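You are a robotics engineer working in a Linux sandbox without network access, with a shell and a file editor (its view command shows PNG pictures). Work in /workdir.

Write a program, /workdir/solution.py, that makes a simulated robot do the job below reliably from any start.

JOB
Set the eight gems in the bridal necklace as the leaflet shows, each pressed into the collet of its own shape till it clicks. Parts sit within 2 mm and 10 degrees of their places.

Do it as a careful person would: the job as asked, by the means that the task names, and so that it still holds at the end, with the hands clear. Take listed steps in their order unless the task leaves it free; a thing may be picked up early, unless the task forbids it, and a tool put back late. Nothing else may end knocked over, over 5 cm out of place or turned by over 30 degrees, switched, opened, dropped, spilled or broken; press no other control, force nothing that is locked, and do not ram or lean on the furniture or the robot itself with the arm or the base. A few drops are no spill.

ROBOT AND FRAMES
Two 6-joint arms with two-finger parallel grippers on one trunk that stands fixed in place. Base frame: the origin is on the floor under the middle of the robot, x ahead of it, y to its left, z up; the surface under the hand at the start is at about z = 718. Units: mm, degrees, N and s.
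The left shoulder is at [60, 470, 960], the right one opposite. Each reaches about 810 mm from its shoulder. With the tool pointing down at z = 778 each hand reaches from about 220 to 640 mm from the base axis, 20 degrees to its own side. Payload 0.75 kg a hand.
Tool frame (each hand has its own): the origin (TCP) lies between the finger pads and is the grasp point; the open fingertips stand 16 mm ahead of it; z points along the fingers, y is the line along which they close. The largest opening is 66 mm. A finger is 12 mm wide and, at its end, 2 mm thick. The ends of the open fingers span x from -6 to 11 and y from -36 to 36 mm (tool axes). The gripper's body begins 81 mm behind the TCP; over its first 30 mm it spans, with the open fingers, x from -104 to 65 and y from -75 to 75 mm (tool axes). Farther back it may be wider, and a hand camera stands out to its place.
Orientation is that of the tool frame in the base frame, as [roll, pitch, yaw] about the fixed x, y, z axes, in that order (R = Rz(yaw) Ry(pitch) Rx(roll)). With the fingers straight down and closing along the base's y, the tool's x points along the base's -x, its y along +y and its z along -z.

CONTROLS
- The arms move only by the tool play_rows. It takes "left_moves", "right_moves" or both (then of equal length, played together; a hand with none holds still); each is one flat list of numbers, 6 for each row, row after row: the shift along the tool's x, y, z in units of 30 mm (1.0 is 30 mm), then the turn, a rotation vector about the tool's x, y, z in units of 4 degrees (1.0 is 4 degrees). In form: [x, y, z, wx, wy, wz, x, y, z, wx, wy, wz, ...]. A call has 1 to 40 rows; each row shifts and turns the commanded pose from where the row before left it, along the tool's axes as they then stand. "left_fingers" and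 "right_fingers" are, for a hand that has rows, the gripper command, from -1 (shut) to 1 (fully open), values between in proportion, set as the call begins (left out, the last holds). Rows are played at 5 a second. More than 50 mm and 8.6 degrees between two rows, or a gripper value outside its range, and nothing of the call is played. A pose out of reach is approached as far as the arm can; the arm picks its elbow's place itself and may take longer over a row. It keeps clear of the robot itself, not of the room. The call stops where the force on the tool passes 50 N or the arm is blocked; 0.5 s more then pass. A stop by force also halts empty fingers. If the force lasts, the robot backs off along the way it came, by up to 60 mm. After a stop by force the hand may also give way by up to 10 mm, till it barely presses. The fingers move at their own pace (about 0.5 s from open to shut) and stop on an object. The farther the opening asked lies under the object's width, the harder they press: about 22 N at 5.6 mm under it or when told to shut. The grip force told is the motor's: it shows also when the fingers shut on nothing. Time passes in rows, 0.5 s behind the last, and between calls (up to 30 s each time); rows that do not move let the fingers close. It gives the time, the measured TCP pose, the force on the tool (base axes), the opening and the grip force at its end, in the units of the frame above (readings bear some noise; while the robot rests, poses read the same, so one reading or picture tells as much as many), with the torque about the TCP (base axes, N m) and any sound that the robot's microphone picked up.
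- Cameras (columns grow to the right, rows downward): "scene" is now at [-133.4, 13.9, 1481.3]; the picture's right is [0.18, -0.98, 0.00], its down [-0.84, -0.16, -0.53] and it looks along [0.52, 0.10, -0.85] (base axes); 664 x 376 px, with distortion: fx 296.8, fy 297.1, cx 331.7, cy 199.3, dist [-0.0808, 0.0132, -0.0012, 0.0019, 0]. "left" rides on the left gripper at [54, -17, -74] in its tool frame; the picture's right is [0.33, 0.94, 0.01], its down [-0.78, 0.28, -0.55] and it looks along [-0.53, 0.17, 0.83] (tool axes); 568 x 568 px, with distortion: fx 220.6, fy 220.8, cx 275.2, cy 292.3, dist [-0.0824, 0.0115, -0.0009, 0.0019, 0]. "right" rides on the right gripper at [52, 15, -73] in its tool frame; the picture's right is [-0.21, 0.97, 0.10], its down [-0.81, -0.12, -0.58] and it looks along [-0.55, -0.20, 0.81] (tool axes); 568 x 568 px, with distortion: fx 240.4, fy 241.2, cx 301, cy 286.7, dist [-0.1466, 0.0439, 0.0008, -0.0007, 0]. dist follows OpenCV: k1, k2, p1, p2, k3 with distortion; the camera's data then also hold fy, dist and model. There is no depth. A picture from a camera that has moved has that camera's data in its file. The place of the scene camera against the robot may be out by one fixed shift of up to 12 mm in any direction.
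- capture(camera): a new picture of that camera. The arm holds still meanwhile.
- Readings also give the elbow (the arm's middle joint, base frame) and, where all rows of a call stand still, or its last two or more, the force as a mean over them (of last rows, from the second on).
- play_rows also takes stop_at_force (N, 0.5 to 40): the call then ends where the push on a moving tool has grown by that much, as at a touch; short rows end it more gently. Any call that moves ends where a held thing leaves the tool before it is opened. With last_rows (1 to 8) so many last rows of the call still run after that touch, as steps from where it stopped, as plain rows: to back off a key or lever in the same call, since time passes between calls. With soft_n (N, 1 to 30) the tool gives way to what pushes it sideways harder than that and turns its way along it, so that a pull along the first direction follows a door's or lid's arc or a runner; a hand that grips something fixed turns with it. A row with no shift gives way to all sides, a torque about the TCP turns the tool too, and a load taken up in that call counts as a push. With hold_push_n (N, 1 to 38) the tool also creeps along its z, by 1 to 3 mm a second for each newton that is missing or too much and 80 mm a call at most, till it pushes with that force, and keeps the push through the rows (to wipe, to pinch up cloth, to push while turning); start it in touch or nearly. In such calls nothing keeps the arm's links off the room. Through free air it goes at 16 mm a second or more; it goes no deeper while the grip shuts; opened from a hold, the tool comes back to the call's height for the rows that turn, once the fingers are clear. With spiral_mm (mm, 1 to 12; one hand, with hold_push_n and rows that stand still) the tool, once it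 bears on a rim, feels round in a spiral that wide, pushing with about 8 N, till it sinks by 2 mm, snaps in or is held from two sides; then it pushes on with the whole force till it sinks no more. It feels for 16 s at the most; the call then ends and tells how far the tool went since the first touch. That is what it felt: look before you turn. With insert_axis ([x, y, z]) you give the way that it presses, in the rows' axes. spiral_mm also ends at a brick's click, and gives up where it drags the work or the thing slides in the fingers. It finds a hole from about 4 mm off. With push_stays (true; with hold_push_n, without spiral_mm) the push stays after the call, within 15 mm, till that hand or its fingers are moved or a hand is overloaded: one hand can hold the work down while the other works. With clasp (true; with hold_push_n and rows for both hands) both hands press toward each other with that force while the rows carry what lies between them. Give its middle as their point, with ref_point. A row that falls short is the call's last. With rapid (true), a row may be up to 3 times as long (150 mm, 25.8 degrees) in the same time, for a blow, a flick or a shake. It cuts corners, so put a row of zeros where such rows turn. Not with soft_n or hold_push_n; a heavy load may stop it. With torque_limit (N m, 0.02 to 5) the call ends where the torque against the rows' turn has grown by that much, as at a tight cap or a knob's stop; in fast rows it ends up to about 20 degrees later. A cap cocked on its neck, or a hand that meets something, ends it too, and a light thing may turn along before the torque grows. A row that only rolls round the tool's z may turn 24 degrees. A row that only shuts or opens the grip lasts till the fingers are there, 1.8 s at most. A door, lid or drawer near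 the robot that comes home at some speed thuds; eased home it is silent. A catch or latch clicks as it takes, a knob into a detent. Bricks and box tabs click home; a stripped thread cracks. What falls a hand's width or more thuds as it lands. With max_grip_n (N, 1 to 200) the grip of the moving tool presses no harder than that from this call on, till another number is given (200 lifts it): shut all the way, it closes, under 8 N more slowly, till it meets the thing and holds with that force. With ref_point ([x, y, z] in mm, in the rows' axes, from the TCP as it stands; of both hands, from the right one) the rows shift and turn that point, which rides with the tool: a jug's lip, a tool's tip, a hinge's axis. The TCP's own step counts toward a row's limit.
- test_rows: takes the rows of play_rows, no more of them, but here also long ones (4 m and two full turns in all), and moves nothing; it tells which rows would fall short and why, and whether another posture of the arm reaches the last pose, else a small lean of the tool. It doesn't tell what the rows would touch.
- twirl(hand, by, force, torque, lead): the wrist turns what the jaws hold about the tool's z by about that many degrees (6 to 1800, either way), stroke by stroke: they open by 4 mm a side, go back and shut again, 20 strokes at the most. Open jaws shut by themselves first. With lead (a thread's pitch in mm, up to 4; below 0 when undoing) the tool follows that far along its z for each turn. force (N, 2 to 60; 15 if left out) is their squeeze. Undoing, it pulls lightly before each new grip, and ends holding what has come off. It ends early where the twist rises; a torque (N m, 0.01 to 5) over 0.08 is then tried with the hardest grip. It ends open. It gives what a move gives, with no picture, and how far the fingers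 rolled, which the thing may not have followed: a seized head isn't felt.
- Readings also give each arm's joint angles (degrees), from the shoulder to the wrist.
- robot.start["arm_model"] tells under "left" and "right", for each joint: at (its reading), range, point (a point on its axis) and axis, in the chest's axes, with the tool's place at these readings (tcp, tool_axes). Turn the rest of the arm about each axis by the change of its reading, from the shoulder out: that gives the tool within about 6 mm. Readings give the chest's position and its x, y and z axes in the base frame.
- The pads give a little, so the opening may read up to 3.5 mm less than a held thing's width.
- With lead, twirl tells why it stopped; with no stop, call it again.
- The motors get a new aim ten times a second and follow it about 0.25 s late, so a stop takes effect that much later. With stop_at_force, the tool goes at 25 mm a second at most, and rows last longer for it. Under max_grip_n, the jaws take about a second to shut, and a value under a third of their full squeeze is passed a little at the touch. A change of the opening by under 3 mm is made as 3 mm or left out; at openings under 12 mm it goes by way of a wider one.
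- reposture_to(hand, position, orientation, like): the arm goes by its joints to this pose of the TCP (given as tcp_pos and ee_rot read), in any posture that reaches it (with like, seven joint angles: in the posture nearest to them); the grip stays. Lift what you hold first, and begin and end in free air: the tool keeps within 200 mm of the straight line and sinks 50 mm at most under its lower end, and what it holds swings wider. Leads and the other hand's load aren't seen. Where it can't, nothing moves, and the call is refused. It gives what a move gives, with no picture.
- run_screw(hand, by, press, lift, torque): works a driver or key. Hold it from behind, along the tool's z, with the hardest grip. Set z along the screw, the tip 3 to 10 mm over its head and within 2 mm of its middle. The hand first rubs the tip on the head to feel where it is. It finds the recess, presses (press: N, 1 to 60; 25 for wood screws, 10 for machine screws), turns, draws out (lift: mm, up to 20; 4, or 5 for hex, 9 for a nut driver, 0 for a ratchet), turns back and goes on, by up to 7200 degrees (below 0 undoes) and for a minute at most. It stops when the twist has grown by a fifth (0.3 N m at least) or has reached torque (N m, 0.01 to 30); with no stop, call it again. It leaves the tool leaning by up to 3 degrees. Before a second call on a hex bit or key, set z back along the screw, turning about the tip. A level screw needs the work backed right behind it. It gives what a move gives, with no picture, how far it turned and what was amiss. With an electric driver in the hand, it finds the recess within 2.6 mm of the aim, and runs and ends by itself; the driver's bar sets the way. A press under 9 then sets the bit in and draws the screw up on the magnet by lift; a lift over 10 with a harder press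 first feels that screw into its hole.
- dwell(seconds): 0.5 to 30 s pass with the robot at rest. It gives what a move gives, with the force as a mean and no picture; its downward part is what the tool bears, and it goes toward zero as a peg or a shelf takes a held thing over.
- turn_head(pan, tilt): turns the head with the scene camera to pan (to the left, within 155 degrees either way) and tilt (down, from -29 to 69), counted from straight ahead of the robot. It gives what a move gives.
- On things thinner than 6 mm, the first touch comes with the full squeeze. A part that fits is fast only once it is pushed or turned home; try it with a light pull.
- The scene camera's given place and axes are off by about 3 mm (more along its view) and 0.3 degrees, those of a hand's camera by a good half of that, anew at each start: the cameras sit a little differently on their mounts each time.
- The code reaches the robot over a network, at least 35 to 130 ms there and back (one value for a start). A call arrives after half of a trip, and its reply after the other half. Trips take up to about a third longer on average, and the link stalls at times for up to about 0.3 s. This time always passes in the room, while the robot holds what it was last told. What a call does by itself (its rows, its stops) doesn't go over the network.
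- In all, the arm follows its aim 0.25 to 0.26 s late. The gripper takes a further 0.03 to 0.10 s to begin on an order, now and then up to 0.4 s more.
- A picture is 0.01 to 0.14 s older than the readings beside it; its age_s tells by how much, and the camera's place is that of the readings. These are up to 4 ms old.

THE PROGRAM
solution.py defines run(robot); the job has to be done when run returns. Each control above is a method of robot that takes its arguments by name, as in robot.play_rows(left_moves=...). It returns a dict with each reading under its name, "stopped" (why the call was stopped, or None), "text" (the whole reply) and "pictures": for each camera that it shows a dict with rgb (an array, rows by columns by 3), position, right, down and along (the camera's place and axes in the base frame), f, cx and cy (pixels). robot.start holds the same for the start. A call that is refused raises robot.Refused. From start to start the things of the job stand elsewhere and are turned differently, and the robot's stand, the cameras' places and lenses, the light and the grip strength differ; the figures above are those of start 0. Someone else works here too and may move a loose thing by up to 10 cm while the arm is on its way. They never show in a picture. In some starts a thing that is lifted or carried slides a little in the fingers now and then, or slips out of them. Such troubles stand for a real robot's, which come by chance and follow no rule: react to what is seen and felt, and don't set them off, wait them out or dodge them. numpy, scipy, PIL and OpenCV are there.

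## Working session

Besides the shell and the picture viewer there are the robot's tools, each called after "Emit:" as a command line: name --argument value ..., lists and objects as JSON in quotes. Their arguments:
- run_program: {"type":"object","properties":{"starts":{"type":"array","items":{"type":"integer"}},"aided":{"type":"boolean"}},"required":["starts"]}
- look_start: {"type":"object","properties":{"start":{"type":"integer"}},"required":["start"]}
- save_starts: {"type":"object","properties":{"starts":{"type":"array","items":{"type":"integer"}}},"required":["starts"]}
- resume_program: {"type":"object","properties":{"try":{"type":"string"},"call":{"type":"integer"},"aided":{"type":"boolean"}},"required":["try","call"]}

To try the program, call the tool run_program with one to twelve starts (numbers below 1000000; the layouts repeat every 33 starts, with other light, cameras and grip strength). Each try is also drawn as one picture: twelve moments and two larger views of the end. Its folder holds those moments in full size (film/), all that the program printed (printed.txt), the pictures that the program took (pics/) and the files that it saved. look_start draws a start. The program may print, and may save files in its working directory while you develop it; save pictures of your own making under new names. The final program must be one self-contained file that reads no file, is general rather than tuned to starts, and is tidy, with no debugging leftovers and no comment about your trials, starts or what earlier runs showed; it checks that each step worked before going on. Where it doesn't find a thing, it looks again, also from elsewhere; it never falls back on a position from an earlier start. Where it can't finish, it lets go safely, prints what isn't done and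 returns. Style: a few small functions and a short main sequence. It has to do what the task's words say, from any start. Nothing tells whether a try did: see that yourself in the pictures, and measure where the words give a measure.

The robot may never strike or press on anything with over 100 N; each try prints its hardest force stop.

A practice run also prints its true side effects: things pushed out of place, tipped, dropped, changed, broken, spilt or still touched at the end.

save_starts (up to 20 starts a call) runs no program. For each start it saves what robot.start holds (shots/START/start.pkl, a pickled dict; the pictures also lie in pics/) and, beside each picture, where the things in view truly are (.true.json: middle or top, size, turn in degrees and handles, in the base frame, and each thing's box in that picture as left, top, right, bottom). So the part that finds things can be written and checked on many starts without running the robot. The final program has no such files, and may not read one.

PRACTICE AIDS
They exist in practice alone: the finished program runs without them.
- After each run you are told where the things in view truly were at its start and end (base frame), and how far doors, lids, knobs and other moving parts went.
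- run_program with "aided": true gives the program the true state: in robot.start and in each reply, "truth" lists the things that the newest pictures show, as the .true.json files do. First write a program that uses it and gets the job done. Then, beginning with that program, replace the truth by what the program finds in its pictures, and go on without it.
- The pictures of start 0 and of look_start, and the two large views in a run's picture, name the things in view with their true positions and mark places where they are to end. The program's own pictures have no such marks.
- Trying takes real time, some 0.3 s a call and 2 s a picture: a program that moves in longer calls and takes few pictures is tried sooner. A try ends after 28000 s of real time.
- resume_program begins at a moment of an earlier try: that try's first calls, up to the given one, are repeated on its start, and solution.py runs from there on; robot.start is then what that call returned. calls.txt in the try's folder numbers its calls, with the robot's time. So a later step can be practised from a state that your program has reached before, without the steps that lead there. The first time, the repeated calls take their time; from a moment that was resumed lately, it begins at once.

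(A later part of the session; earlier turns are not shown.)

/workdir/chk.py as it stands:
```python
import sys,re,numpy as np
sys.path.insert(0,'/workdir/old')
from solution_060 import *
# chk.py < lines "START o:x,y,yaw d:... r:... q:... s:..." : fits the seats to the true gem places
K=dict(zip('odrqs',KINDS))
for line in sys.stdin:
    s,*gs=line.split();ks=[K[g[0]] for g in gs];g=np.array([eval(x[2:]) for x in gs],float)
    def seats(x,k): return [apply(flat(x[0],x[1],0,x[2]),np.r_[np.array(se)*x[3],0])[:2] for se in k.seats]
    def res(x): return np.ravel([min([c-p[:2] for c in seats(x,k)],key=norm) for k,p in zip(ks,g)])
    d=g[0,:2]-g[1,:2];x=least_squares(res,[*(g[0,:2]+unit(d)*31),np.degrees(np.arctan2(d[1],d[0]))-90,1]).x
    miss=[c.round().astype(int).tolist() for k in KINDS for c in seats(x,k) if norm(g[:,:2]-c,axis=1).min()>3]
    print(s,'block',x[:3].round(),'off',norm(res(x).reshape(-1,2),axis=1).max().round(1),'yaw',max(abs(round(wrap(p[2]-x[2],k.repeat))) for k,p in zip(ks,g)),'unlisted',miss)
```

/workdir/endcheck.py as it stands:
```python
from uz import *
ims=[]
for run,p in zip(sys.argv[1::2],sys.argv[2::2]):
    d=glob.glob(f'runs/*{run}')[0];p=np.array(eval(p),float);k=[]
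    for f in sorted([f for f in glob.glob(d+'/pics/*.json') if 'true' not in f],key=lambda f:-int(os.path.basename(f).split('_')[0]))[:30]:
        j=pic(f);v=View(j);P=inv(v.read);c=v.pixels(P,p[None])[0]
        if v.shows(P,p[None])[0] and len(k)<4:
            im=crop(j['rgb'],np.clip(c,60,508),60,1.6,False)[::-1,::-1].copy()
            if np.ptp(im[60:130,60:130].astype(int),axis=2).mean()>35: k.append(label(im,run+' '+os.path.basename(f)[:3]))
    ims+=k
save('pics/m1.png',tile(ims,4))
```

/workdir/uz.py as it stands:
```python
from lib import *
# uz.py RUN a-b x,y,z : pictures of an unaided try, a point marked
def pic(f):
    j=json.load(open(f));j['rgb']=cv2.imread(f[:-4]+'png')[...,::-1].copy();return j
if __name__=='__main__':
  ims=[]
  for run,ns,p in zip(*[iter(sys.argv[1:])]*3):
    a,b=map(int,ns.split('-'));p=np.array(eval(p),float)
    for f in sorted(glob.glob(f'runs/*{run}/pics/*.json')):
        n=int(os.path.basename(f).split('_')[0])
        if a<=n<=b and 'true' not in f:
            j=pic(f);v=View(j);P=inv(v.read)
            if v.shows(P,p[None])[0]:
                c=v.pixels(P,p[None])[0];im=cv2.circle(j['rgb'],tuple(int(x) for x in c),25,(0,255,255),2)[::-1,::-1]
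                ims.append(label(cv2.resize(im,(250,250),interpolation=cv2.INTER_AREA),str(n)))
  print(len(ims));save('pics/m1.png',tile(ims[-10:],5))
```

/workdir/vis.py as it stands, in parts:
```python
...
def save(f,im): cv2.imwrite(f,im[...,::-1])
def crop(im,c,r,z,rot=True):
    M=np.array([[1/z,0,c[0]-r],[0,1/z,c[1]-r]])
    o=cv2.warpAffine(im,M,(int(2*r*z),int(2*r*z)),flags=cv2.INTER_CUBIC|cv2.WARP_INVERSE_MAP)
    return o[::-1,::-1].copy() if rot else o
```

View /workdir/pics/m1.png

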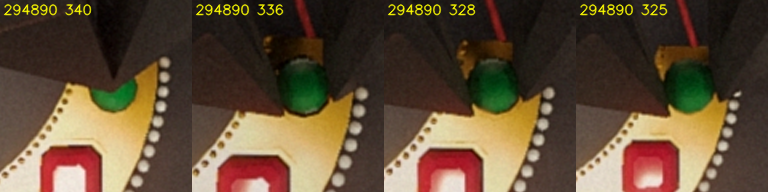

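```bash
cd /workdir && d=runs/061_start294890; ls $d/film; ls $d/pics | sort -n | tail -8; tail -22 $d/calls.txt | cut -c1-220; for r in runs/060_* runs/061_*; do cmp -s $r/solution.py solution.py && echo -n "same "; echo "$r: $(cat $r/printed.txt | tr '\n' '|')"; done
```

```text
00_0s.png
01_32s.png
02_60s.png
03_91s.png
04_117s.png
05_145s.png
06_194s.png
07_232s.png
08_295s.png
09_368s.png
10_432s.png
11_530s.png
325_right.json
325_right.png
328_right.json
328_right.png
336_right.json
336_right.png
340_right.json
340_right.png
286 496.6 s play_rows
287 496.7 s capture
288 498.9 s play_rows
289 501.1 s play_rows
290 501.2 s capture
291 503.4 s play_rows
292 505.6 s play_rows
293 507.8 s play_rows
294 510.0 s play_rows
295 512.2 s play_rows
296 513.4 s play_rows
297 513.5 s capture
298 515.0 s play_rows
299 516.1 s play_rows
300 517.5 s play_rows
301 517.6 s capture
302 519.9 s play_rows
303 522.1 s play_rows
304 523.1 s play_rows
305 524.3 s play_rows
306 525.7 s play_rows
307 529.5 s play_rows
same runs/060_start117683: All eight gems are set.|
same runs/060_start140249: All eight gems are set.|
same runs/060_start220705: All eight gems are set.|
same runs/060_start296410: All eight gems are set.|
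same runs/060_start482028: All eight gems are set.|
same runs/060_start500732: All eight gems are set.|
same runs/060_start631779: All eight gems are set.|
same runs/060_start752091: All eight gems are set.|
same runs/060_start760299: All eight gems are set.|
same runs/060_start903837: All eight gems are set.|
same runs/060_start983228: All eight gems are set.|
same runs/060_start988198: All eight gems are set.|
same runs/061_start136099: All eight gems are set.|
same runs/061_start229572: All eight gems are set.|
same runs/061_start294890: All eight gems are set.|
same runs/061_start448564: All eight gems are set.|
same runs/061_start580848: All eight gems are set.|
same runs/061_start629497: All eight gems are set.|
same runs/061_start677038: All eight gems are set.|
same runs/061_start678524: All eight gems are set.|
same runs/061_start741167: All eight gems are set.|
same runs/061_start755896: All eight gems are set.|
same runs/061_start965696: All eight gems are set.|
```

View /workdir/runs/061_start294890/film.png

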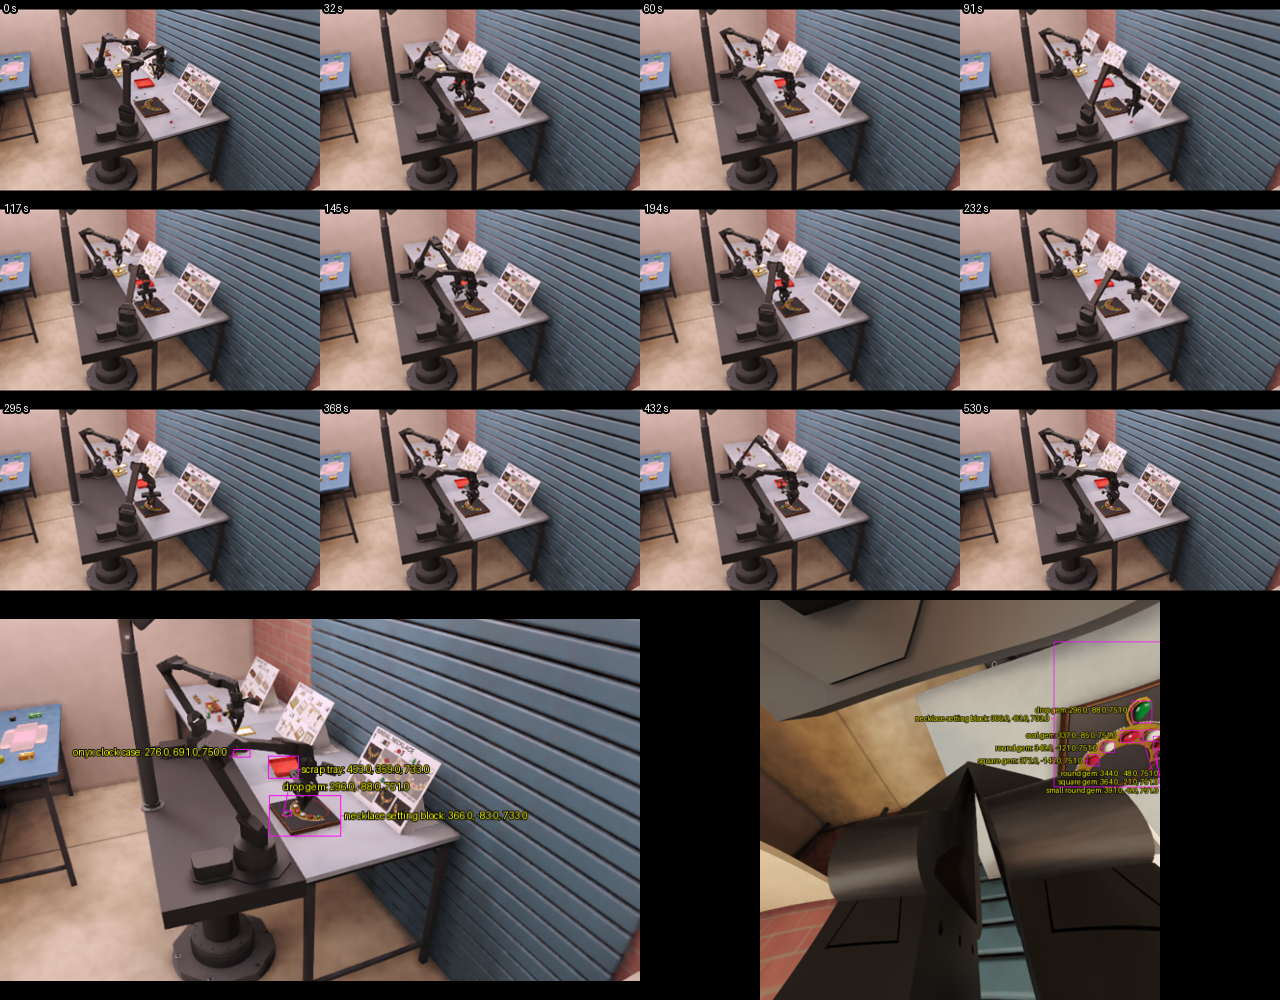

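```bash
cd /workdir && python - <<'E'
import glob,random,re
used={int(re.search(r'start(\d+)',d).group(1)) for d in glob.glob('runs/*start*')}
fin={int(re.search(r'start(\d+)',d).group(1))%33 for d in glob.glob('runs/06[01]_start*')}
print('layouts not yet run with the final file',sorted(set(range(33))-fin))
random.seed()
out=[]
for l in sorted(set(range(33))-fin):
    while True:
        s=random.randrange(3000,30000)*33+l
        if s not in used and s<1e6: out.append(s);break
print(out)
E
```

```text
layouts not yet run with the final file [3, 6, 8, 9, 14, 16, 18, 19, 25, 29]
[298488, 289185, 328622, 904110, 791189, 119179, 693711, 939001, 596335, 782426]
```

Emit:
run_program --starts '[298488,289185,328622,904110,791189,119179,693711,939001,596335,782426]'

```text
start 298488: the program ran to its end; ended at 524 s after 293 calls; force stops 0; side effects: none; picture: runs/062_start298488/film.png
truly, at the start (base frame, mm): oval gem middle [630.0, 131.0, 716.0], turned 100.0 degrees; drop gem middle [554.0, 91.0, 716.0], turned -20.0 degrees; round gem middle [363.0, -261.0, 716.0], turned 74.0 degrees; square gem middle [438.0, -356.0, 716.0], turned 62.0 degrees; square gem middle [415.0, 254.0, 716.0], turned 89.0 degrees; small round gem middle [312.0, -285.0, 716.0], turned 161.0 degrees; small round gem middle [462.0, 159.0, 716.0], turned 2.0 degrees; necklace setting block middle [443.0, -86.0, 725.0], turned -67.0 degrees
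truly, at the end (base frame, mm): oval gem middle [418.0, -108.0, 742.0], turned -69.0 degrees; drop gem middle [380.0, -124.0, 742.0], turned -69.0 degrees; round gem middle [412.0, -71.0, 742.0], turned -7.0 degrees; round gem middle [440.0, -138.0, 742.0], turned -126.0 degrees; square gem middle [470.0, -152.0, 742.0], turned 22.0 degrees; square gem middle [422.0, -40.0, 742.0], turned -68.0 degrees; small round gem middle [442.0, -17.0, 742.0], turned 22.0 degrees; scrap tray middle [573.0, 383.0, 726.0], turned -52.0 degrees; necklace setting block middle [444.0, -97.0, 725.0], turned -67.0 degrees
All eight gems are set.

start 289185: the program ran to its end; ended at 682 s after 341 calls; force stops 0; side effects: none; picture: runs/062_start289185/film.png
truly, at the start (base frame, mm): oval gem middle [486.0, -128.0, 719.0], turned -82.0 degrees; drop gem middle [472.0, 305.0, 719.0], turned -7.0 degrees; round gem middle [556.0, -225.0, 719.0], turned 37.0 degrees; round gem middle [521.0, -180.0, 719.0], turned 99.0 degrees; square gem middle [462.0, -176.0, 719.0], turned -147.0 degrees; square gem middle [546.0, 221.0, 719.0], turned 117.0 degrees; small round gem middle [411.0, 297.0, 719.0], turned 159.0 degrees; small round gem middle [599.0, 133.0, 719.0], turned 167.0 degrees; necklace setting block middle [459.0, 43.0, 728.0], turned -90.0 degrees
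truly, at the end (base frame, mm): oval gem middle [433.0, 53.0, 747.0], turned -92.0 degrees; drop gem middle [389.0, 54.0, 747.0], turned -90.0 degrees; round gem middle [444.0, 92.0, 747.0], turned 149.0 degrees; round gem middle [443.0, 14.0, 747.0], turned 178.0 degrees; square gem middle [465.0, -14.0, 747.0], turned 180.0 degrees; square gem middle [467.0, 119.0, 747.0], turned 0.0 degrees; small round gem middle [495.0, -28.0, 747.0], turned -95.0 degrees; scrap tray middle [524.0, 484.0, 726.0], turned -140.0 degrees
All eight gems are set.

start 328622: the program ran to its end; ended at 705 s after 377 calls; force stops 0; side effects: none; picture: runs/062_start328622/film.png
truly, at the start (base frame, mm): oval gem middle [397.0, 42.0, 736.0], turned -57.0 degrees; drop gem middle [573.0, 128.0, 736.0], turned -125.0 degrees; round gem middle [480.0, -247.0, 736.0], turned -14.0 degrees; round gem middle [587.0, -302.0, 736.0], turned 23.0 degrees; square gem middle [414.0, -154.0, 736.0], turned 32.0 degrees; square gem middle [610.0, 194.0, 736.0], turned -3.0 degrees; small round gem middle [578.0, -226.0, 736.0], turned -157.0 degrees; small round gem middle [651.0, 158.0, 736.0], turned 133.0 degrees; necklace setting block middle [576.0, -41.0, 745.0], turned -82.0 degrees
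truly, at the end (base frame, mm): oval gem middle [543.0, -46.0, 764.0], turned -80.0 degrees; drop gem middle [498.0, -52.0, 764.0], turned -82.0 degrees; round gem middle [547.0, -5.0, 764.0], turned 126.0 degrees; round gem middle [558.0, -83.0, 764.0], turned 8.0 degrees; square gem middle [586.0, -108.0, 764.0], turned -81.0 degrees; square gem middle [566.0, 26.0, 764.0], turned -83.0 degrees; small round gem middle [618.0, -118.0, 764.0], turned -82.0 degrees; small round gem middle [594.0, 45.0, 764.0], turned 67.0 degrees; scrap tray middle [597.0, 411.0, 743.0], turned -81.0 degrees
All eight gems are set.

start 904110: the program ran to its end; ended at 758 s after 438 calls; force stops 0; side effects: none; picture: runs/062_start904110/film.png
truly, at the start (base frame, mm): oval gem middle [293.0, 282.0, 723.0], turned -40.0 degrees; drop gem middle [298.0, 142.0, 723.0], turned -154.0 degrees; round gem middle [524.0, 77.0, 723.0], turned -130.0 degrees; round gem middle [427.0, 125.0, 723.0], turned -22.0 degrees; square gem middle [330.0, -305.0, 723.0], turned -2.0 degrees; square gem middle [516.0, -301.0, 723.0], turned 133.0 degrees; small round gem middle [259.0, -236.0, 723.0], turned 70.0 degrees; small round gem middle [389.0, 253.0, 723.0], turned -94.0 degrees; necklace setting block middle [411.0, -65.0, 732.0], turned -71.0 degrees; leaflet middle [727.0, -69.0, 847.0], turned -83.0 degrees
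truly, at the end (base frame, mm): oval gem middle [388.0, -73.0, 750.0], turned 108.0 degrees; drop gem middle [346.0, -86.0, 750.0], turned -72.0 degrees; round gem middle [409.0, -106.0, 750.0], turned 109.0 degrees; round gem middle [385.0, -33.0, 750.0], turned -72.0 degrees; square gem middle [438.0, -124.0, 750.0], turned 16.0 degrees; square gem middle [399.0, -1.0, 750.0], turned 108.0 degrees; small round gem middle [470.0, -129.0, 750.0], turned 76.0 degrees; small round gem middle [422.0, 21.0, 750.0], turned 107.0 degrees; scrap tray middle [377.0, 494.0, 731.0], turned -85.0 degrees; stained dial middle [299.0, 725.0, 756.0], turned -93.0 degrees; onyx clock case middle [292.0, 726.0, 750.0], turned -93.0 degrees; necklace setting block middle [417.0, -63.0, 732.0], turned -72.0 degrees
All eight gems are set.

start 791189: the program ran to its end; ended at 529 s after 295 calls; force stops 0; side effects: none; picture: runs/062_start791189/film.png
truly, at the start (base frame, mm): oval gem middle [450.0, 295.0, 719.0], turned -30.0 degrees; drop gem middle [595.0, 38.0, 719.0], turned -160.0 degrees; round gem middle [606.0, -163.0, 719.0], turned -76.0 degrees; round gem middle [608.0, -58.0, 719.0], turned -74.0 degrees; square gem middle [413.0, -220.0, 719.0], turned -158.0 degrees; square gem middle [376.0, 191.0, 719.0], turned 131.0 degrees; small round gem middle [570.0, -238.0, 719.0], turned 76.0 degrees; small round gem middle [475.0, 191.0, 719.0], turned 65.0 degrees; necklace setting block middle [451.0, -39.0, 729.0], turned -85.0 degrees; leaflet middle [770.0, -117.0, 844.0], turned -82.0 degrees
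truly, at the end (base frame, mm): oval gem middle [420.0, -41.0, 748.0], turned 95.0 degrees; drop gem middle [374.0, -45.0, 748.0], turned -86.0 degrees; round gem middle [434.0, -81.0, 748.0], turned -55.0 degrees; round gem middle [427.0, 0.0, 748.0], turned -116.0 degrees; square gem middle [461.0, -108.0, 748.0], turned -176.0 degrees; square gem middle [449.0, 31.0, 748.0], turned 5.0 degrees; small round gem middle [493.0, -120.0, 748.0], turned 92.0 degrees; small round gem middle [480.0, 49.0, 748.0], turned 4.0 degrees; scrap tray middle [436.0, 473.0, 725.0], turned -65.0 degrees; stained dial middle [322.0, 715.0, 751.0], turned -51.0 degrees; onyx clock case middle [317.0, 711.0, 745.0], turned -51.0 degrees
All eight gems are set.

start 119179: the program ran to its end; ended at 574 s after 312 calls; force stops 0; side effects: none; picture: runs/062_start119179/film.png
truly, at the start (base frame, mm): oval gem middle [296.0, 217.0, 730.0], turned -101.0 degrees; drop gem middle [476.0, -262.0, 730.0], turned 134.0 degrees; round gem middle [609.0, 90.0, 730.0], turned 10.0 degrees; round gem middle [580.0, -325.0, 730.0], turned 107.0 degrees; square gem middle [510.0, 195.0, 730.0], turned -141.0 degrees; square gem middle [630.0, -118.0, 730.0], turned -153.0 degrees; small round gem middle [329.0, -80.0, 730.0], turned 75.0 degrees; small round gem middle [361.0, 154.0, 730.0], turned -115.0 degrees; scrap tray middle [512.0, 433.0, 737.0], turned -119.0 degrees; necklace setting block middle [474.0, -68.0, 740.0], turned -95.0 degrees
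truly, at the end (base frame, mm): oval gem middle [444.0, -67.0, 760.0], turned 83.0 degrees; drop gem middle [396.0, -63.0, 760.0], turned -97.0 degrees; round gem middle [458.0, -27.0, 760.0], turned -6.0 degrees; round gem middle [450.0, -109.0, 760.0], turned 26.0 degrees; square gem middle [485.0, 0.0, 760.0], turned 85.0 degrees; square gem middle [472.0, -140.0, 760.0], turned -94.0 degrees; small round gem middle [502.0, -159.0, 760.0], turned -94.0 degrees; small round gem middle [518.0, 12.0, 760.0], turned 146.0 degrees; scrap tray middle [512.0, 433.0, 737.0], turned -119.0 degrees; knurled dome nut middle [343.0, 675.0, 788.0], turned -25.0 degrees; knurled ring nut middle [343.0, 675.0, 760.0], turned -25.0 degrees; stained dial middle [343.0, 675.0, 761.0], turned -25.0 degrees; onyx clock case middle [340.0, 669.0, 755.0], turned -25.0 degrees; necklace setting block middle [477.0, -70.0, 740.0], turned -95.0 degrees
All eight gems are set.

start 693711: the program ran to its end; ended at 869 s after 475 calls; force stops 0; side effects: none; picture: runs/062_start693711/film.png
truly, at the start (base frame, mm): oval gem middle [543.0, -289.0, 727.0], turned -5.0 degrees; drop gem middle [376.0, 320.0, 727.0], turned -95.0 degrees; round gem middle [579.0, -172.0, 727.0], turned -38.0 degrees; round gem middle [596.0, -231.0, 727.0], turned 144.0 degrees; square gem middle [481.0, -163.0, 727.0], turned 4.0 degrees; small round gem middle [446.0, 236.0, 727.0], turned 35.0 degrees; necklace setting block middle [508.0, 29.0, 736.0], turned -76.0 degrees; leaflet middle [744.0, 55.0, 853.0], turned -75.0 degrees
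truly, at the end (base frame, mm): oval gem middle [474.0, 24.0, 755.0], turned -76.0 degrees; drop gem middle [430.0, 13.0, 755.0], turned -76.0 degrees; round gem middle [493.0, -12.0, 755.0], turned -15.0 degrees; round gem middle [474.0, 64.0, 755.0], turned 74.0 degrees; square gem middle [523.0, -34.0, 755.0], turned -76.0 degrees; square gem middle [491.0, 97.0, 755.0], turned 13.0 degrees; small round gem middle [555.0, -40.0, 755.0], turned -78.0 degrees; scrap tray middle [461.0, 532.0, 735.0], turned -85.0 degrees; onyx clock case middle [276.0, 720.0, 754.0], turned -50.0 degrees
All eight gems are set.

start 939001: the program ran to its end; ended at 591 s after 331 calls; force stops 0; side effects: none; picture: runs/062_start939001/film.png
truly, at the start (base frame, mm): oval gem middle [269.0, -404.0, 729.0], turned -168.0 degrees; drop gem middle [521.0, 23.0, 729.0], turned -92.0 degrees; round gem middle [442.0, 91.0, 729.0], turned 144.0 degrees; round gem middle [370.0, 44.0, 729.0], turned 124.0 degrees; square gem middle [549.0, 120.0, 729.0], turned -3.0 degrees; square gem middle [501.0, -308.0, 729.0], turned -111.0 degrees; small round gem middle [555.0, -308.0, 729.0], turned 107.0 degrees; small round gem middle [425.0, -344.0, 729.0], turned 54.0 degrees; necklace setting block middle [426.0, -130.0, 739.0], turned -100.0 degrees
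truly, at the end (base frame, mm): oval gem middle [394.0, -126.0, 758.0], turned -104.0 degrees; drop gem middle [349.0, -118.0, 758.0], turned -101.0 degrees; round gem middle [411.0, -89.0, 758.0], turned -130.0 degrees; round gem middle [397.0, -168.0, 758.0], turned 79.0 degrees; square gem middle [416.0, -200.0, 758.0], turned -101.0 degrees; square gem middle [440.0, -65.0, 758.0], turned -10.0 degrees; small round gem middle [473.0, -56.0, 758.0], turned 81.0 degrees; small round gem middle [443.0, -220.0, 758.0], turned 80.0 degrees; necklace setting block middle [426.0, -132.0, 739.0], turned -100.0 degrees; stained dial middle [532.0, 625.0, 762.0], turned -56.0 degrees; onyx clock case middle [527.0, 621.0, 757.0], turned -56.0 degrees
All eight gems are set.

start 596335: the program ran to its end; ended at 619 s after 349 calls; force stops 0; side effects: none; picture: runs/062_start596335/film.png
truly, at the start (base frame, mm): oval gem middle [472.0, -145.0, 719.0], turned 171.0 degrees; drop gem middle [476.0, 185.0, 719.0], turned 171.0 degrees; round gem middle [462.0, -223.0, 719.0], turned -99.0 degrees; round gem middle [552.0, 300.0, 719.0], turned -80.0 degrees; square gem middle [304.0, -181.0, 719.0], turned -170.0 degrees; square gem middle [353.0, -271.0, 719.0], turned 72.0 degrees; small round gem middle [433.0, 249.0, 719.0], turned 87.0 degrees; small round gem middle [415.0, 370.0, 719.0], turned 91.0 degrees; necklace setting block middle [425.0, 19.0, 728.0], turned -90.0 degrees; leaflet middle [751.0, 35.0, 855.0], turned -95.0 degrees
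truly, at the end (base frame, mm): oval gem middle [393.0, 21.0, 745.0], turned -91.0 degrees; drop gem middle [350.0, 21.0, 745.0], turned -87.0 degrees; round gem middle [403.0, -16.0, 745.0], turned -29.0 degrees; round gem middle [401.0, 58.0, 745.0], turned 90.0 degrees; square gem middle [425.0, -42.0, 745.0], turned -89.0 degrees; square gem middle [423.0, 85.0, 745.0], turned -178.0 degrees; small round gem middle [452.0, 99.0, 745.0], turned -117.0 degrees; small round gem middle [454.0, -55.0, 745.0], turned -120.0 degrees; scrap tray middle [565.0, 514.0, 727.0], turned -131.0 degrees
All eight gems are set.

start 782426: the program ran to its end; ended at 632 s after 342 calls; force stops 0; side effects: none; picture: runs/062_start782426/film.png
truly, at the start (base frame, mm): oval gem middle [292.0, 107.0, 723.0], turned -79.0 degrees; drop gem middle [422.0, 425.0, 723.0], turned -15.0 degrees; round gem middle [251.0, 337.0, 723.0], turned 54.0 degrees; round gem middle [519.0, -77.0, 723.0], turned 16.0 degrees; square gem middle [587.0, -141.0, 723.0], turned 85.0 degrees; square gem middle [434.0, -208.0, 723.0], turned 23.0 degrees; small round gem middle [339.0, 295.0, 723.0], turned -132.0 degrees; small round gem middle [617.0, -62.0, 723.0], turned 70.0 degrees; necklace setting block middle [455.0, 75.0, 732.0], turned -82.0 degrees; scrap tray middle [421.0, 579.0, 732.0], turned -63.0 degrees; leaflet middle [743.0, 240.0, 854.0], turned -95.0 degrees
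truly, at the end (base frame, mm): oval gem middle [427.0, 71.0, 750.0], turned -82.0 degrees; drop gem middle [385.0, 65.0, 750.0], turned -80.0 degrees; round gem middle [431.0, 109.0, 750.0], turned 7.0 degrees; round gem middle [442.0, 36.0, 750.0], turned -21.0 degrees; square gem middle [468.0, 14.0, 750.0], turned 98.0 degrees; square gem middle [449.0, 138.0, 750.0], turned 99.0 degrees; small round gem middle [475.0, 156.0, 750.0], turned -172.0 degrees; small round gem middle [498.0, 5.0, 750.0], turned 128.0 degrees; scrap tray middle [421.0, 579.0, 732.0], turned -63.0 degrees; necklace setting block middle [456.0, 76.0, 732.0], turned -82.0 degrees
All eight gems are set.
```

```bash
cd /workdir && python chk.py <<'E'
298488 o:418,-108,-69 d:380,-124,-69 r:412,-71,-7 r:440,-138,-126 q:470,-152,22 q:422,-40,-68 s:442,-17,22
289185 o:433,53,-92 d:389,54,-90 r:444,92,149 r:443,14,178 q:465,-14,180 q:467,119,0 s:495,-28,-95
328622 o:543,-46,-80 d:498,-52,-82 r:547,-5,126 r:558,-83,8 q:586,-108,-81 q:566,26,-83 s:618,-118,-82 s:594,45,67
904110 o:388,-73,108 d:346,-86,-72 r:409,-106,109 r:385,-33,-72 q:438,-124,16 q:399,-1,108 s:470,-129,76 s:422,21,107
791189 o:420,-41,95 d:374,-45,-86 r:434,-81,-55 r:427,0,-116 q:461,-108,-176 q:449,31,5 s:493,-120,92 s:480,49,4
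119179 o:444,-67,83 d:396,-63,-97 r:458,-27,-6 r:450,-109,26 q:485,0,85 q:472,-140,-94 s:502,-159,-94 s:518,12,146
693711 o:474,24,-76 d:430,13,-76 r:493,-12,-15 r:474,64,74 q:523,-34,-76 q:491,97,13 s:555,-40,-78
939001 o:394,-126,-104 d:349,-118,-101 r:411,-89,-130 r:397,-168,79 q:416,-200,-101 q:440,-65,-10 s:473,-56,81 s:443,-220,80
596335 o:393,21,-91 d:350,21,-87 r:403,-16,-29 r:401,58,90 q:425,-42,-89 q:423,85,-178 s:452,99,-117 s:454,-55,-120
782426 o:427,71,-82 d:385,65,-80 r:431,109,7 r:442,36,-21 q:468,14,98 q:449,138,99 s:475,156,-172 s:498,5,128
E
grep -n "KINDS" -A14 solution.py | sed -n 1,30p
```

```text
298488 block [444. -97. -67.] off 0.5 yaw 2 unlisted [[500, -154]]
289185 block [464.  53. -91.] off 0.6 yaw 4 unlisted [[497, 133]]
328622 block [574. -41. -82.] off 0.7 yaw 2 unlisted []
904110 block [417. -63. -72.] off 0.6 yaw 2 unlisted []
791189 block [453. -38. -85.] off 0.8 yaw 3 unlisted []
119179 block [477. -70. -95.] off 0.5 yaw 2 unlisted []
693711 block [505.  31. -76.] off 0.7 yaw 2 unlisted [[517, 118]]
939001 block [ 426. -132. -100.] off 0.5 yaw 4 unlisted []
596335 block [422.  22. -89.] off 0.7 yaw 2 unlisted []
782426 block [457.  76. -81.] off 0.4 yaw 2 unlisted []
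128:KINDS = [
129-    Kind("oval", "red", TWELVE * (14.7, 10.5), 180, {0: 0.5, 90: 0}, [(-11, 90), (11, 90)], (0, 0), [(0, -31.1)]),
130-    Kind("drop", "green", DROP, 360, {0: 0, 90: 2, 180: 0, 270: 2}, [(0, 90), (-110, 90), (110, 90)],
131-         (0, -3.8), [(0, -75.85)]),
132-    Kind("round", "white", TWELVE * 10.2, 30, {15: 0, 0: 6}, [(15, 90)], (0, 0), [(-39, -21.35), (39, -21.35)]),
133-    Kind("square", "red", SQUARE, 90, {0: 0, 45: 3}, [(0, 90)], (0, 0), [(-66.3, 1.95), (66.3, 1.95)]),
134-    Kind("small round", "green", TWELVE * 8, 30, {15: 0, 0: 6}, [(15, 90), (15, 136)],
135-         (0, 0), [(-80.55, 31.75), (80.55, 31.75)]),
136-]
137-GEM_RINGS = [(0, 0.92), (2.4, 1), (8.3, 1), (10.6, 0.82), (12.2, 0.5)]  # height, share of the outline
138-GILT_Z, WAIST_Z, TOP_Z = 2.4, 5.4, 12.2  # of a gem: where its gilt back ends, the middle of its sides, its table
139-BLOCK = np.array([(125, 112.5), (-125, 112.5), (-125, -112.5), (125, -112.5)])
140-BLOCK_SIDE = np.r_[arc(3, [-75, -50, -25, 0], (-3, 3)), arc(3, [0, 25, 50], (-3, 19)),
141-                   arc(1.5, [45, 65, 85], (-5.5, 24.5))]  # outward offset, height
142-VELVET_Z, PLATE_Z, RIM_Z, PLAY = 26, 27.6, 31.5, 1.03
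--
146:PENDANT = grown(KINDS[1].outline, 6.28) + KINDS[1].seats[0]
147:HOLES = [grown(kind.outline, PLAY) + seat for kind in KINDS for seat in kind.seats]
148-PEARLS = at_height(mirrored(arc(np.polyval([-0.00168, 0.0516, 100.41], np.arange(27))[:, None],
149-                                np.polyval([-0.00274, 3.223, -82.01], np.arange(27)), (0, 46.75))), 28.45)
150-
151-# Corners of one finger in the tool's axes, from its tip up, with y counted outward from its pad.
152-FINGER = np.concatenate([box(xs, (0, thick), [z]) for z, xs, thick in
153-                         [(16, (-1.7, 9), 0.66), (-14, (-5, 15.3), 12.7), (-42, (-9, 24), 23), (-81, (-13, 37), 25)]])
154-KNUCKLE = np.array([-11, 18, -9])
155-TIP = np.array([3.6, 0, 16])
156-HOUSING = np.r_[box((-104, -60), (-21, 21), (-96, -125)), box((-30, 37), (-75, 75), (-81, -111))]
157-GUARD = box((-30, 37), (-75, 75), [-48])  # the robot keeps this much below the housing clear of itself
158-CAMERA = box((-13, 13), (-13, 13), (-25, 6))  # round its lens
159-STAND = np.array([173, 837])  # the hands keep ahead of this x or above this z
```

```bash
cd /workdir && python endcheck.py 062_start298488 500,-154,742 062_start289185 497,133,747 062_start693711 517,118,755; cmp solution.py runs/062_start782426/solution.py && echo same; grep -n -i "click" solution.py
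```

```text
same
712:        self.sounds += re.findall("snap|click|pop", " ".join(re.findall("heard:(.*)", reply["text"])))
716:    def clicked(self):
796:        """Winds up the joints' springs to press straight down, harder till it clicks; then relaxes."""
800:        while not self.clicked and self.reading("force")[2] < most - 2 and force < 1.5 * most:
1472:    if height > (LOOSE_Z + RIM_Z) / 2 and norm(np.subtract(spot, place[:2])) > 0.8 and not arm.clicked:
1506:    """Presses on the gem's table with the shut fingertips till it clicks."""
1519:    if not arm.clicked:
1520:        raise Trouble(f"the {gem.kind.name} gem did not click")
1543:    if (gem.presses_left < 1 and not arm.clicked) or not seat_under(bench, gem):
1549:        if not arm.clicked:
```

View /workdir/pics/m1.png

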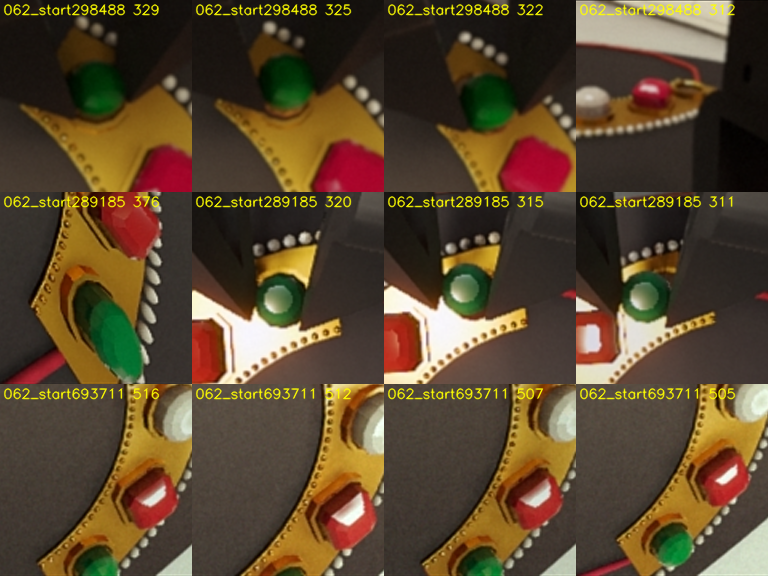

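```bash
cd /workdir && python - <<'E'
import glob,os
from PIL import Image,ImageDraw
ims=[]
for r in ('062_start298488','062_start289185'):
    fs=sorted(glob.glob(f'runs/{r}/pics/*.png'),key=lambda f:int(os.path.basename(f).split('_')[0]))
    print([os.path.basename(f) for f in fs[-20:]])
    pick=fs[-2:] if '298488' in r else [f for f in fs if 320<int(os.path.basename(f).split('_')[0])<330][:2]+[f for f in fs if os.path.basename(f).startswith('376')]+fs[-1:]
    for f in pick:
        im=Image.open(f).convert('RGB').resize((500,500)).rotate(180);ImageDraw.Draw(im).text((4,4),r+' '+os.path.basename(f),fill='yellow');ims.append(im)
W=Image.new('RGB',(1500,1000))
for i,im in enumerate(ims[:6]): W.paste(im,(i%3*500,i//3*500))
W.save('pics/m2.png')
E
```

```text
['255_left.png', '260_left.png', '265_left.png', '269_left.png', '273_left.png', '276_left.png', '278_left.png', '282_left.png', '287_left.png', '289_left.png', '292_left.png', '297_left.png', '301_left.png', '310_right.png', '312_right.png', '316_right.png', '320_right.png', '322_right.png', '325_right.png', '329_right.png']
['307_left.png', '311_left.png', '315_left.png', '320_left.png', '325_left.png', '327_left.png', '329_left.png', '331_left.png', '335_left.png', '339_left.png', '343_left.png', '346_left.png', '349_left.png', '354_right.png', '356_right.png', '362_right.png', '364_right.png', '369_right.png', '372_right.png', '376_right.png']
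```

View /workdir/pics/m2.png

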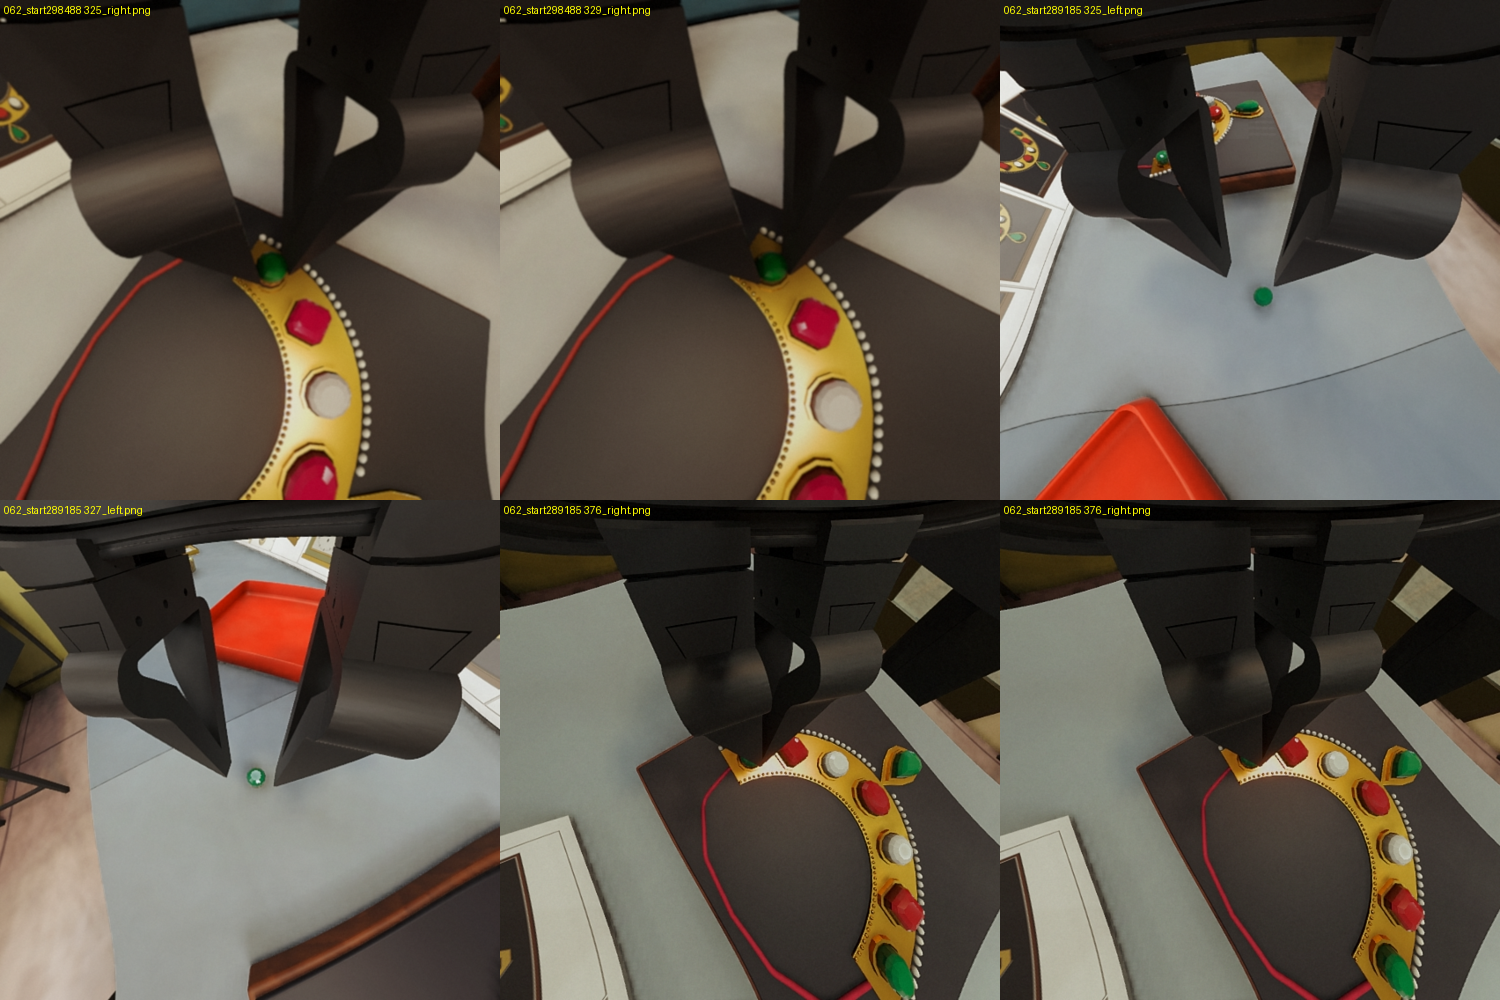

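```bash
cd /workdir && python - <<'E'
import glob
from PIL import Image
d='runs/062_start298488'
f=Image.open(d+'/film.png').convert('RGB').crop((0,600,1280,1000))
l=Image.open(sorted(glob.glob(d+'/film/*.png'))[-1]).convert('RGB');print(l.size)
w,h=l.size
c=l.crop((int(w*.36),int(h*.40),int(w*.64),int(h*.72))).resize((1000,643),Image.LANCZOS)
W=Image.new('RGB',(1280,1043));W.paste(f,(0,0));W.paste(c,(0,400));W.save('pics/m3.png')
E
sed -n 1460,1582p solution.py
```

```text
(640, 400)
    return bench.block_place((arm.pose() @ inv(gem.grasp))[:3, 3])


def put_down(bench, arm, gem, place):
    bring(bench, arm, gem, place)
    lower(bench, arm, gem, place, VELVET_Z)


def put_in(bench, arm, gem, place):
    """Lowers the held gem into its collet, and again if it is seen to have come down beside it."""
    bring(bench, arm, gem, place)
    *spot, height = lower(bench, arm, gem, place, RIM_Z)
    if height > (LOOSE_Z + RIM_Z) / 2 and norm(np.subtract(spot, place[:2])) > 0.8 and not arm.clicked:
        lower(bench, arm, gem, place, RIM_Z)


def carry(bench, arm, gem, goal):
    """Leaves the held gem at its goal, or on the velvet if that fails."""
    if goal.purpose == "tip":
        gem.kind, gem.grasp = tipped(gem.kind), tipping(gem.kind) @ gem.grasp
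    try:
        (put_in if goal.purpose == "set" else put_down)(bench, arm, gem, goal.place)
    except Trouble:
        if arm.holds():
            places = [(*rest, VELVET_Z, yaw) for rest in RESTS for yaw in range(0, 360, 15)]
            costs = [strain(bench, arm, bench.on_block(*place) @ gem.grasp, 35, bench.others(gem)) for place in places]
            put_down(bench, arm, gem, places[np.argmin(costs)])
        raise
    finally:
        held = arm.pose() @ inv(gem.grasp)
        gem.pose = bench.resting(held)
        if arm.holds() and held[2, 3] > gem.pose[2, 3] + 5:
            arm.touch_down(held[2, 3] - gem.pose[2, 3])
        open_and_rise(arm)


def seat_under(bench, gem):
    """The open collet of its own shape that a gem lies in, if any."""
    for seat in bench.open_seats(gem.kind) * (not gem.kind.tilt):
        offset = inv(bench.on_block(*seat, LOOSE_Z)) @ gem.pose
        if norm(offset[:3, 3]) < 4 and abs(wrap(yaw_of(offset), gem.kind.repeat)) <= 15:
            return seat
    return None


def press_home(bench, arm, gem, seat):
    """Presses on the gem's table with the shut fingertips till it clicks."""
    gem.presses_left -= 1
    arm.grip(0)
    bench.look(arm)
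    tips = apply(arm.pose(), FINGER[:4])
    lowest = np.average(tips, 0, np.exp(2 * (tips[:, 2].min() - tips[:, 2])))
    top = bench.on_block(*np.add(seat, gem.kind.waist), LOOSE_Z + TOP_Z)[:3, 3]
    arm.settle(raised(frame(top - lowest) @ arm.pose(), 3), (1, 1, 2))
    arm.touch_down(tip_height(arm) - top[2])
    if -5 < tip_height(arm) - top[2] < 2.2:
        arm.press(43)
    else:
        gem.presses_left = 0  # it does not lie in the collet
    if not arm.clicked:
        raise Trouble(f"the {gem.kind.name} gem did not click")


def next_gem(bench, kind):
    """A loose gem of this kind, one on the block before the others."""
    if not any(gem.kind.name == kind.name for gem in bench.loose):
        survey(bench)
    gems = [gem for gem in bench.loose if gem.kind.name == kind.name]
    if not gems:
        raise Missing(f"no {kind.name} gem is to be seen")
    return max(gems, key=lambda gem: bench.is_on_block(gem.pose))


def advance(bench, kind):
    """Takes a gem of this kind a step on: into its collet, or to the velvet for another hold."""
    gem = next_gem(bench, kind)
    if gem.in_doubt or gem.kind.tilt:
        examine(bench, gem)
    gem.in_doubt = True  # till this step has worked
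    way = plan_slide(bench, gem)
    if way:
        return slide(bench, gem, *way)
    arm, goal = approach(bench, gem)
    if (gem.presses_left < 1 and not arm.clicked) or not seat_under(bench, gem):
        pick(bench, arm, gem)
        carry(bench, arm, gem, goal)
        gem.in_doubt = goal.purpose != "rest"
    seat = seat_under(bench, gem)
    if seat:
        if not arm.clicked:
            press_home(bench, arm, gem, seat)
        bench.loose.remove(gem)
        bench.filled.append(seat)
        bench.sounds.clear()
    return seat


def attempt(bench, tries, step, subject):
    """Repeats a step till it gives a result; poses where it fails are shunned from then on."""
    for _ in range(tries):
        try:
            result = step(bench, subject)
            if result:
                return result
        except Trouble:
            for arm in bench.busy:
                arm.mishaps.append(arm.pose())
    return None


def run(robot):
    bench = Bench(robot)
    try:
        find_block(bench)
        measure_size(bench)
        for kind in KINDS:
            for _ in kind.seats:
                if not attempt(bench, 20, advance, kind):
                    raise Trouble(f"a {kind.name} gem could not be set")
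        print("All eight gems are set.")
    except (Trouble, Missing, robot.Refused) as trouble:
        print(f"Stopped: {trouble}. Not set:", ", ".join(kind.name for kind in KINDS for _ in bench.open_seats(kind)))
    attempt(bench, 1, Bench.make_way, None)
```

View /workdir/pics/m3.png

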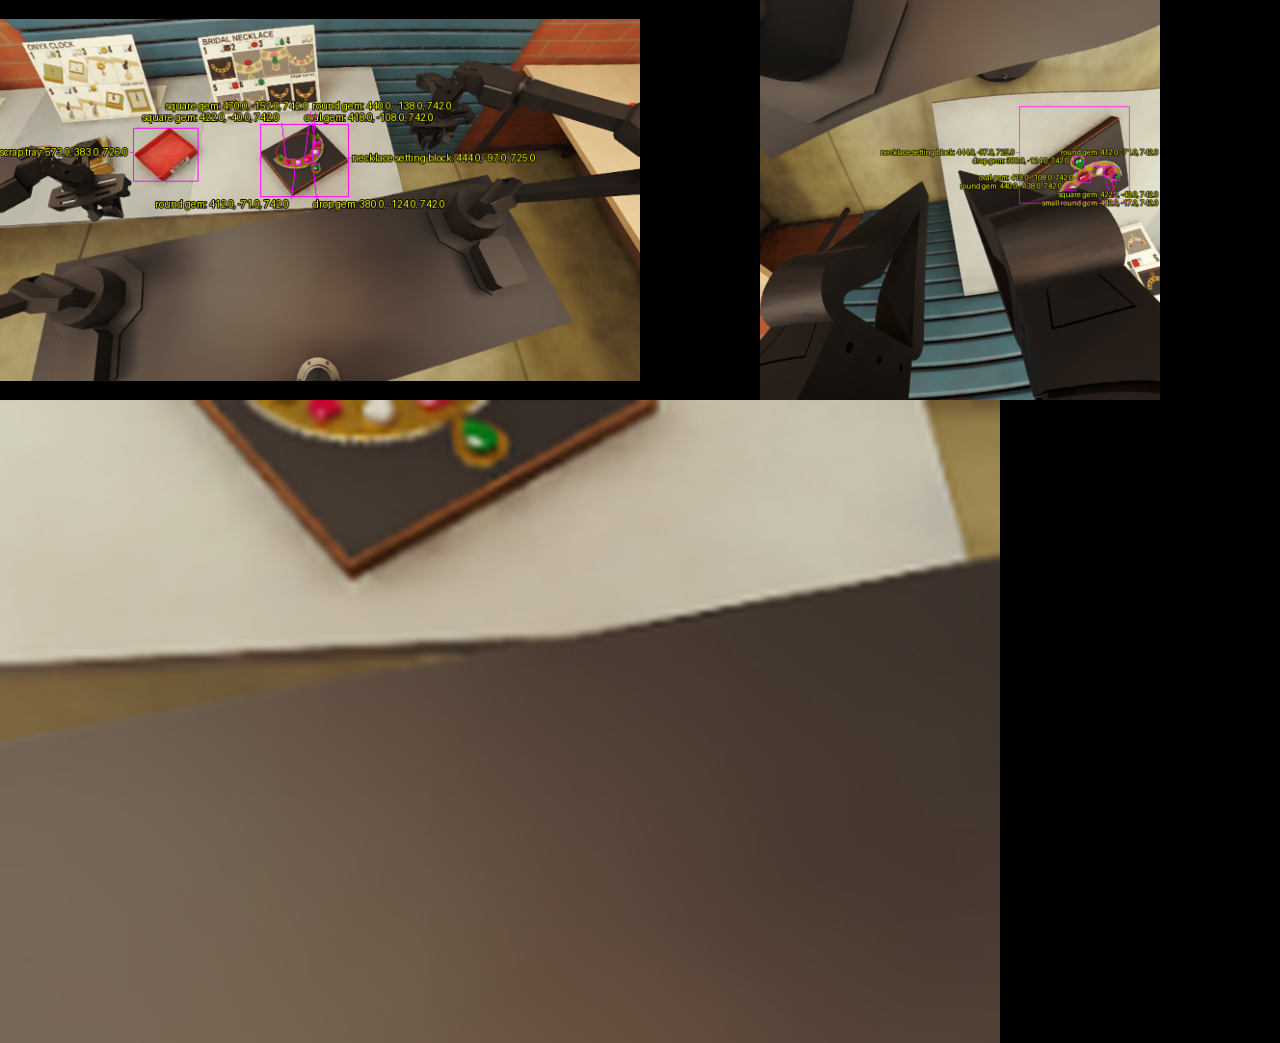

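```bash
cd /workdir && python - <<'E'
import glob
from PIL import Image
l=Image.open(sorted(glob.glob('runs/062_start298488/film/*.png'))[-1]).convert('RGB')
l.crop((250,115,360,205)).resize((880,720),Image.LANCZOS).save('pics/m4.png')
E
cmp solution.py old/solution_060.py && echo final-unchanged
```

```text
final-unchanged
```

View /workdir/pics/m4.png

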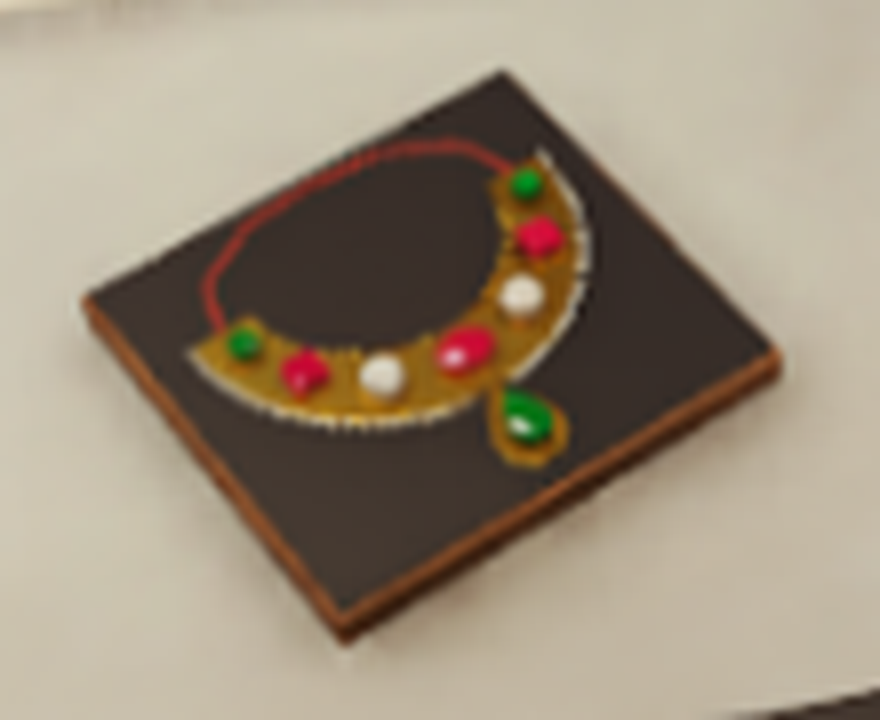

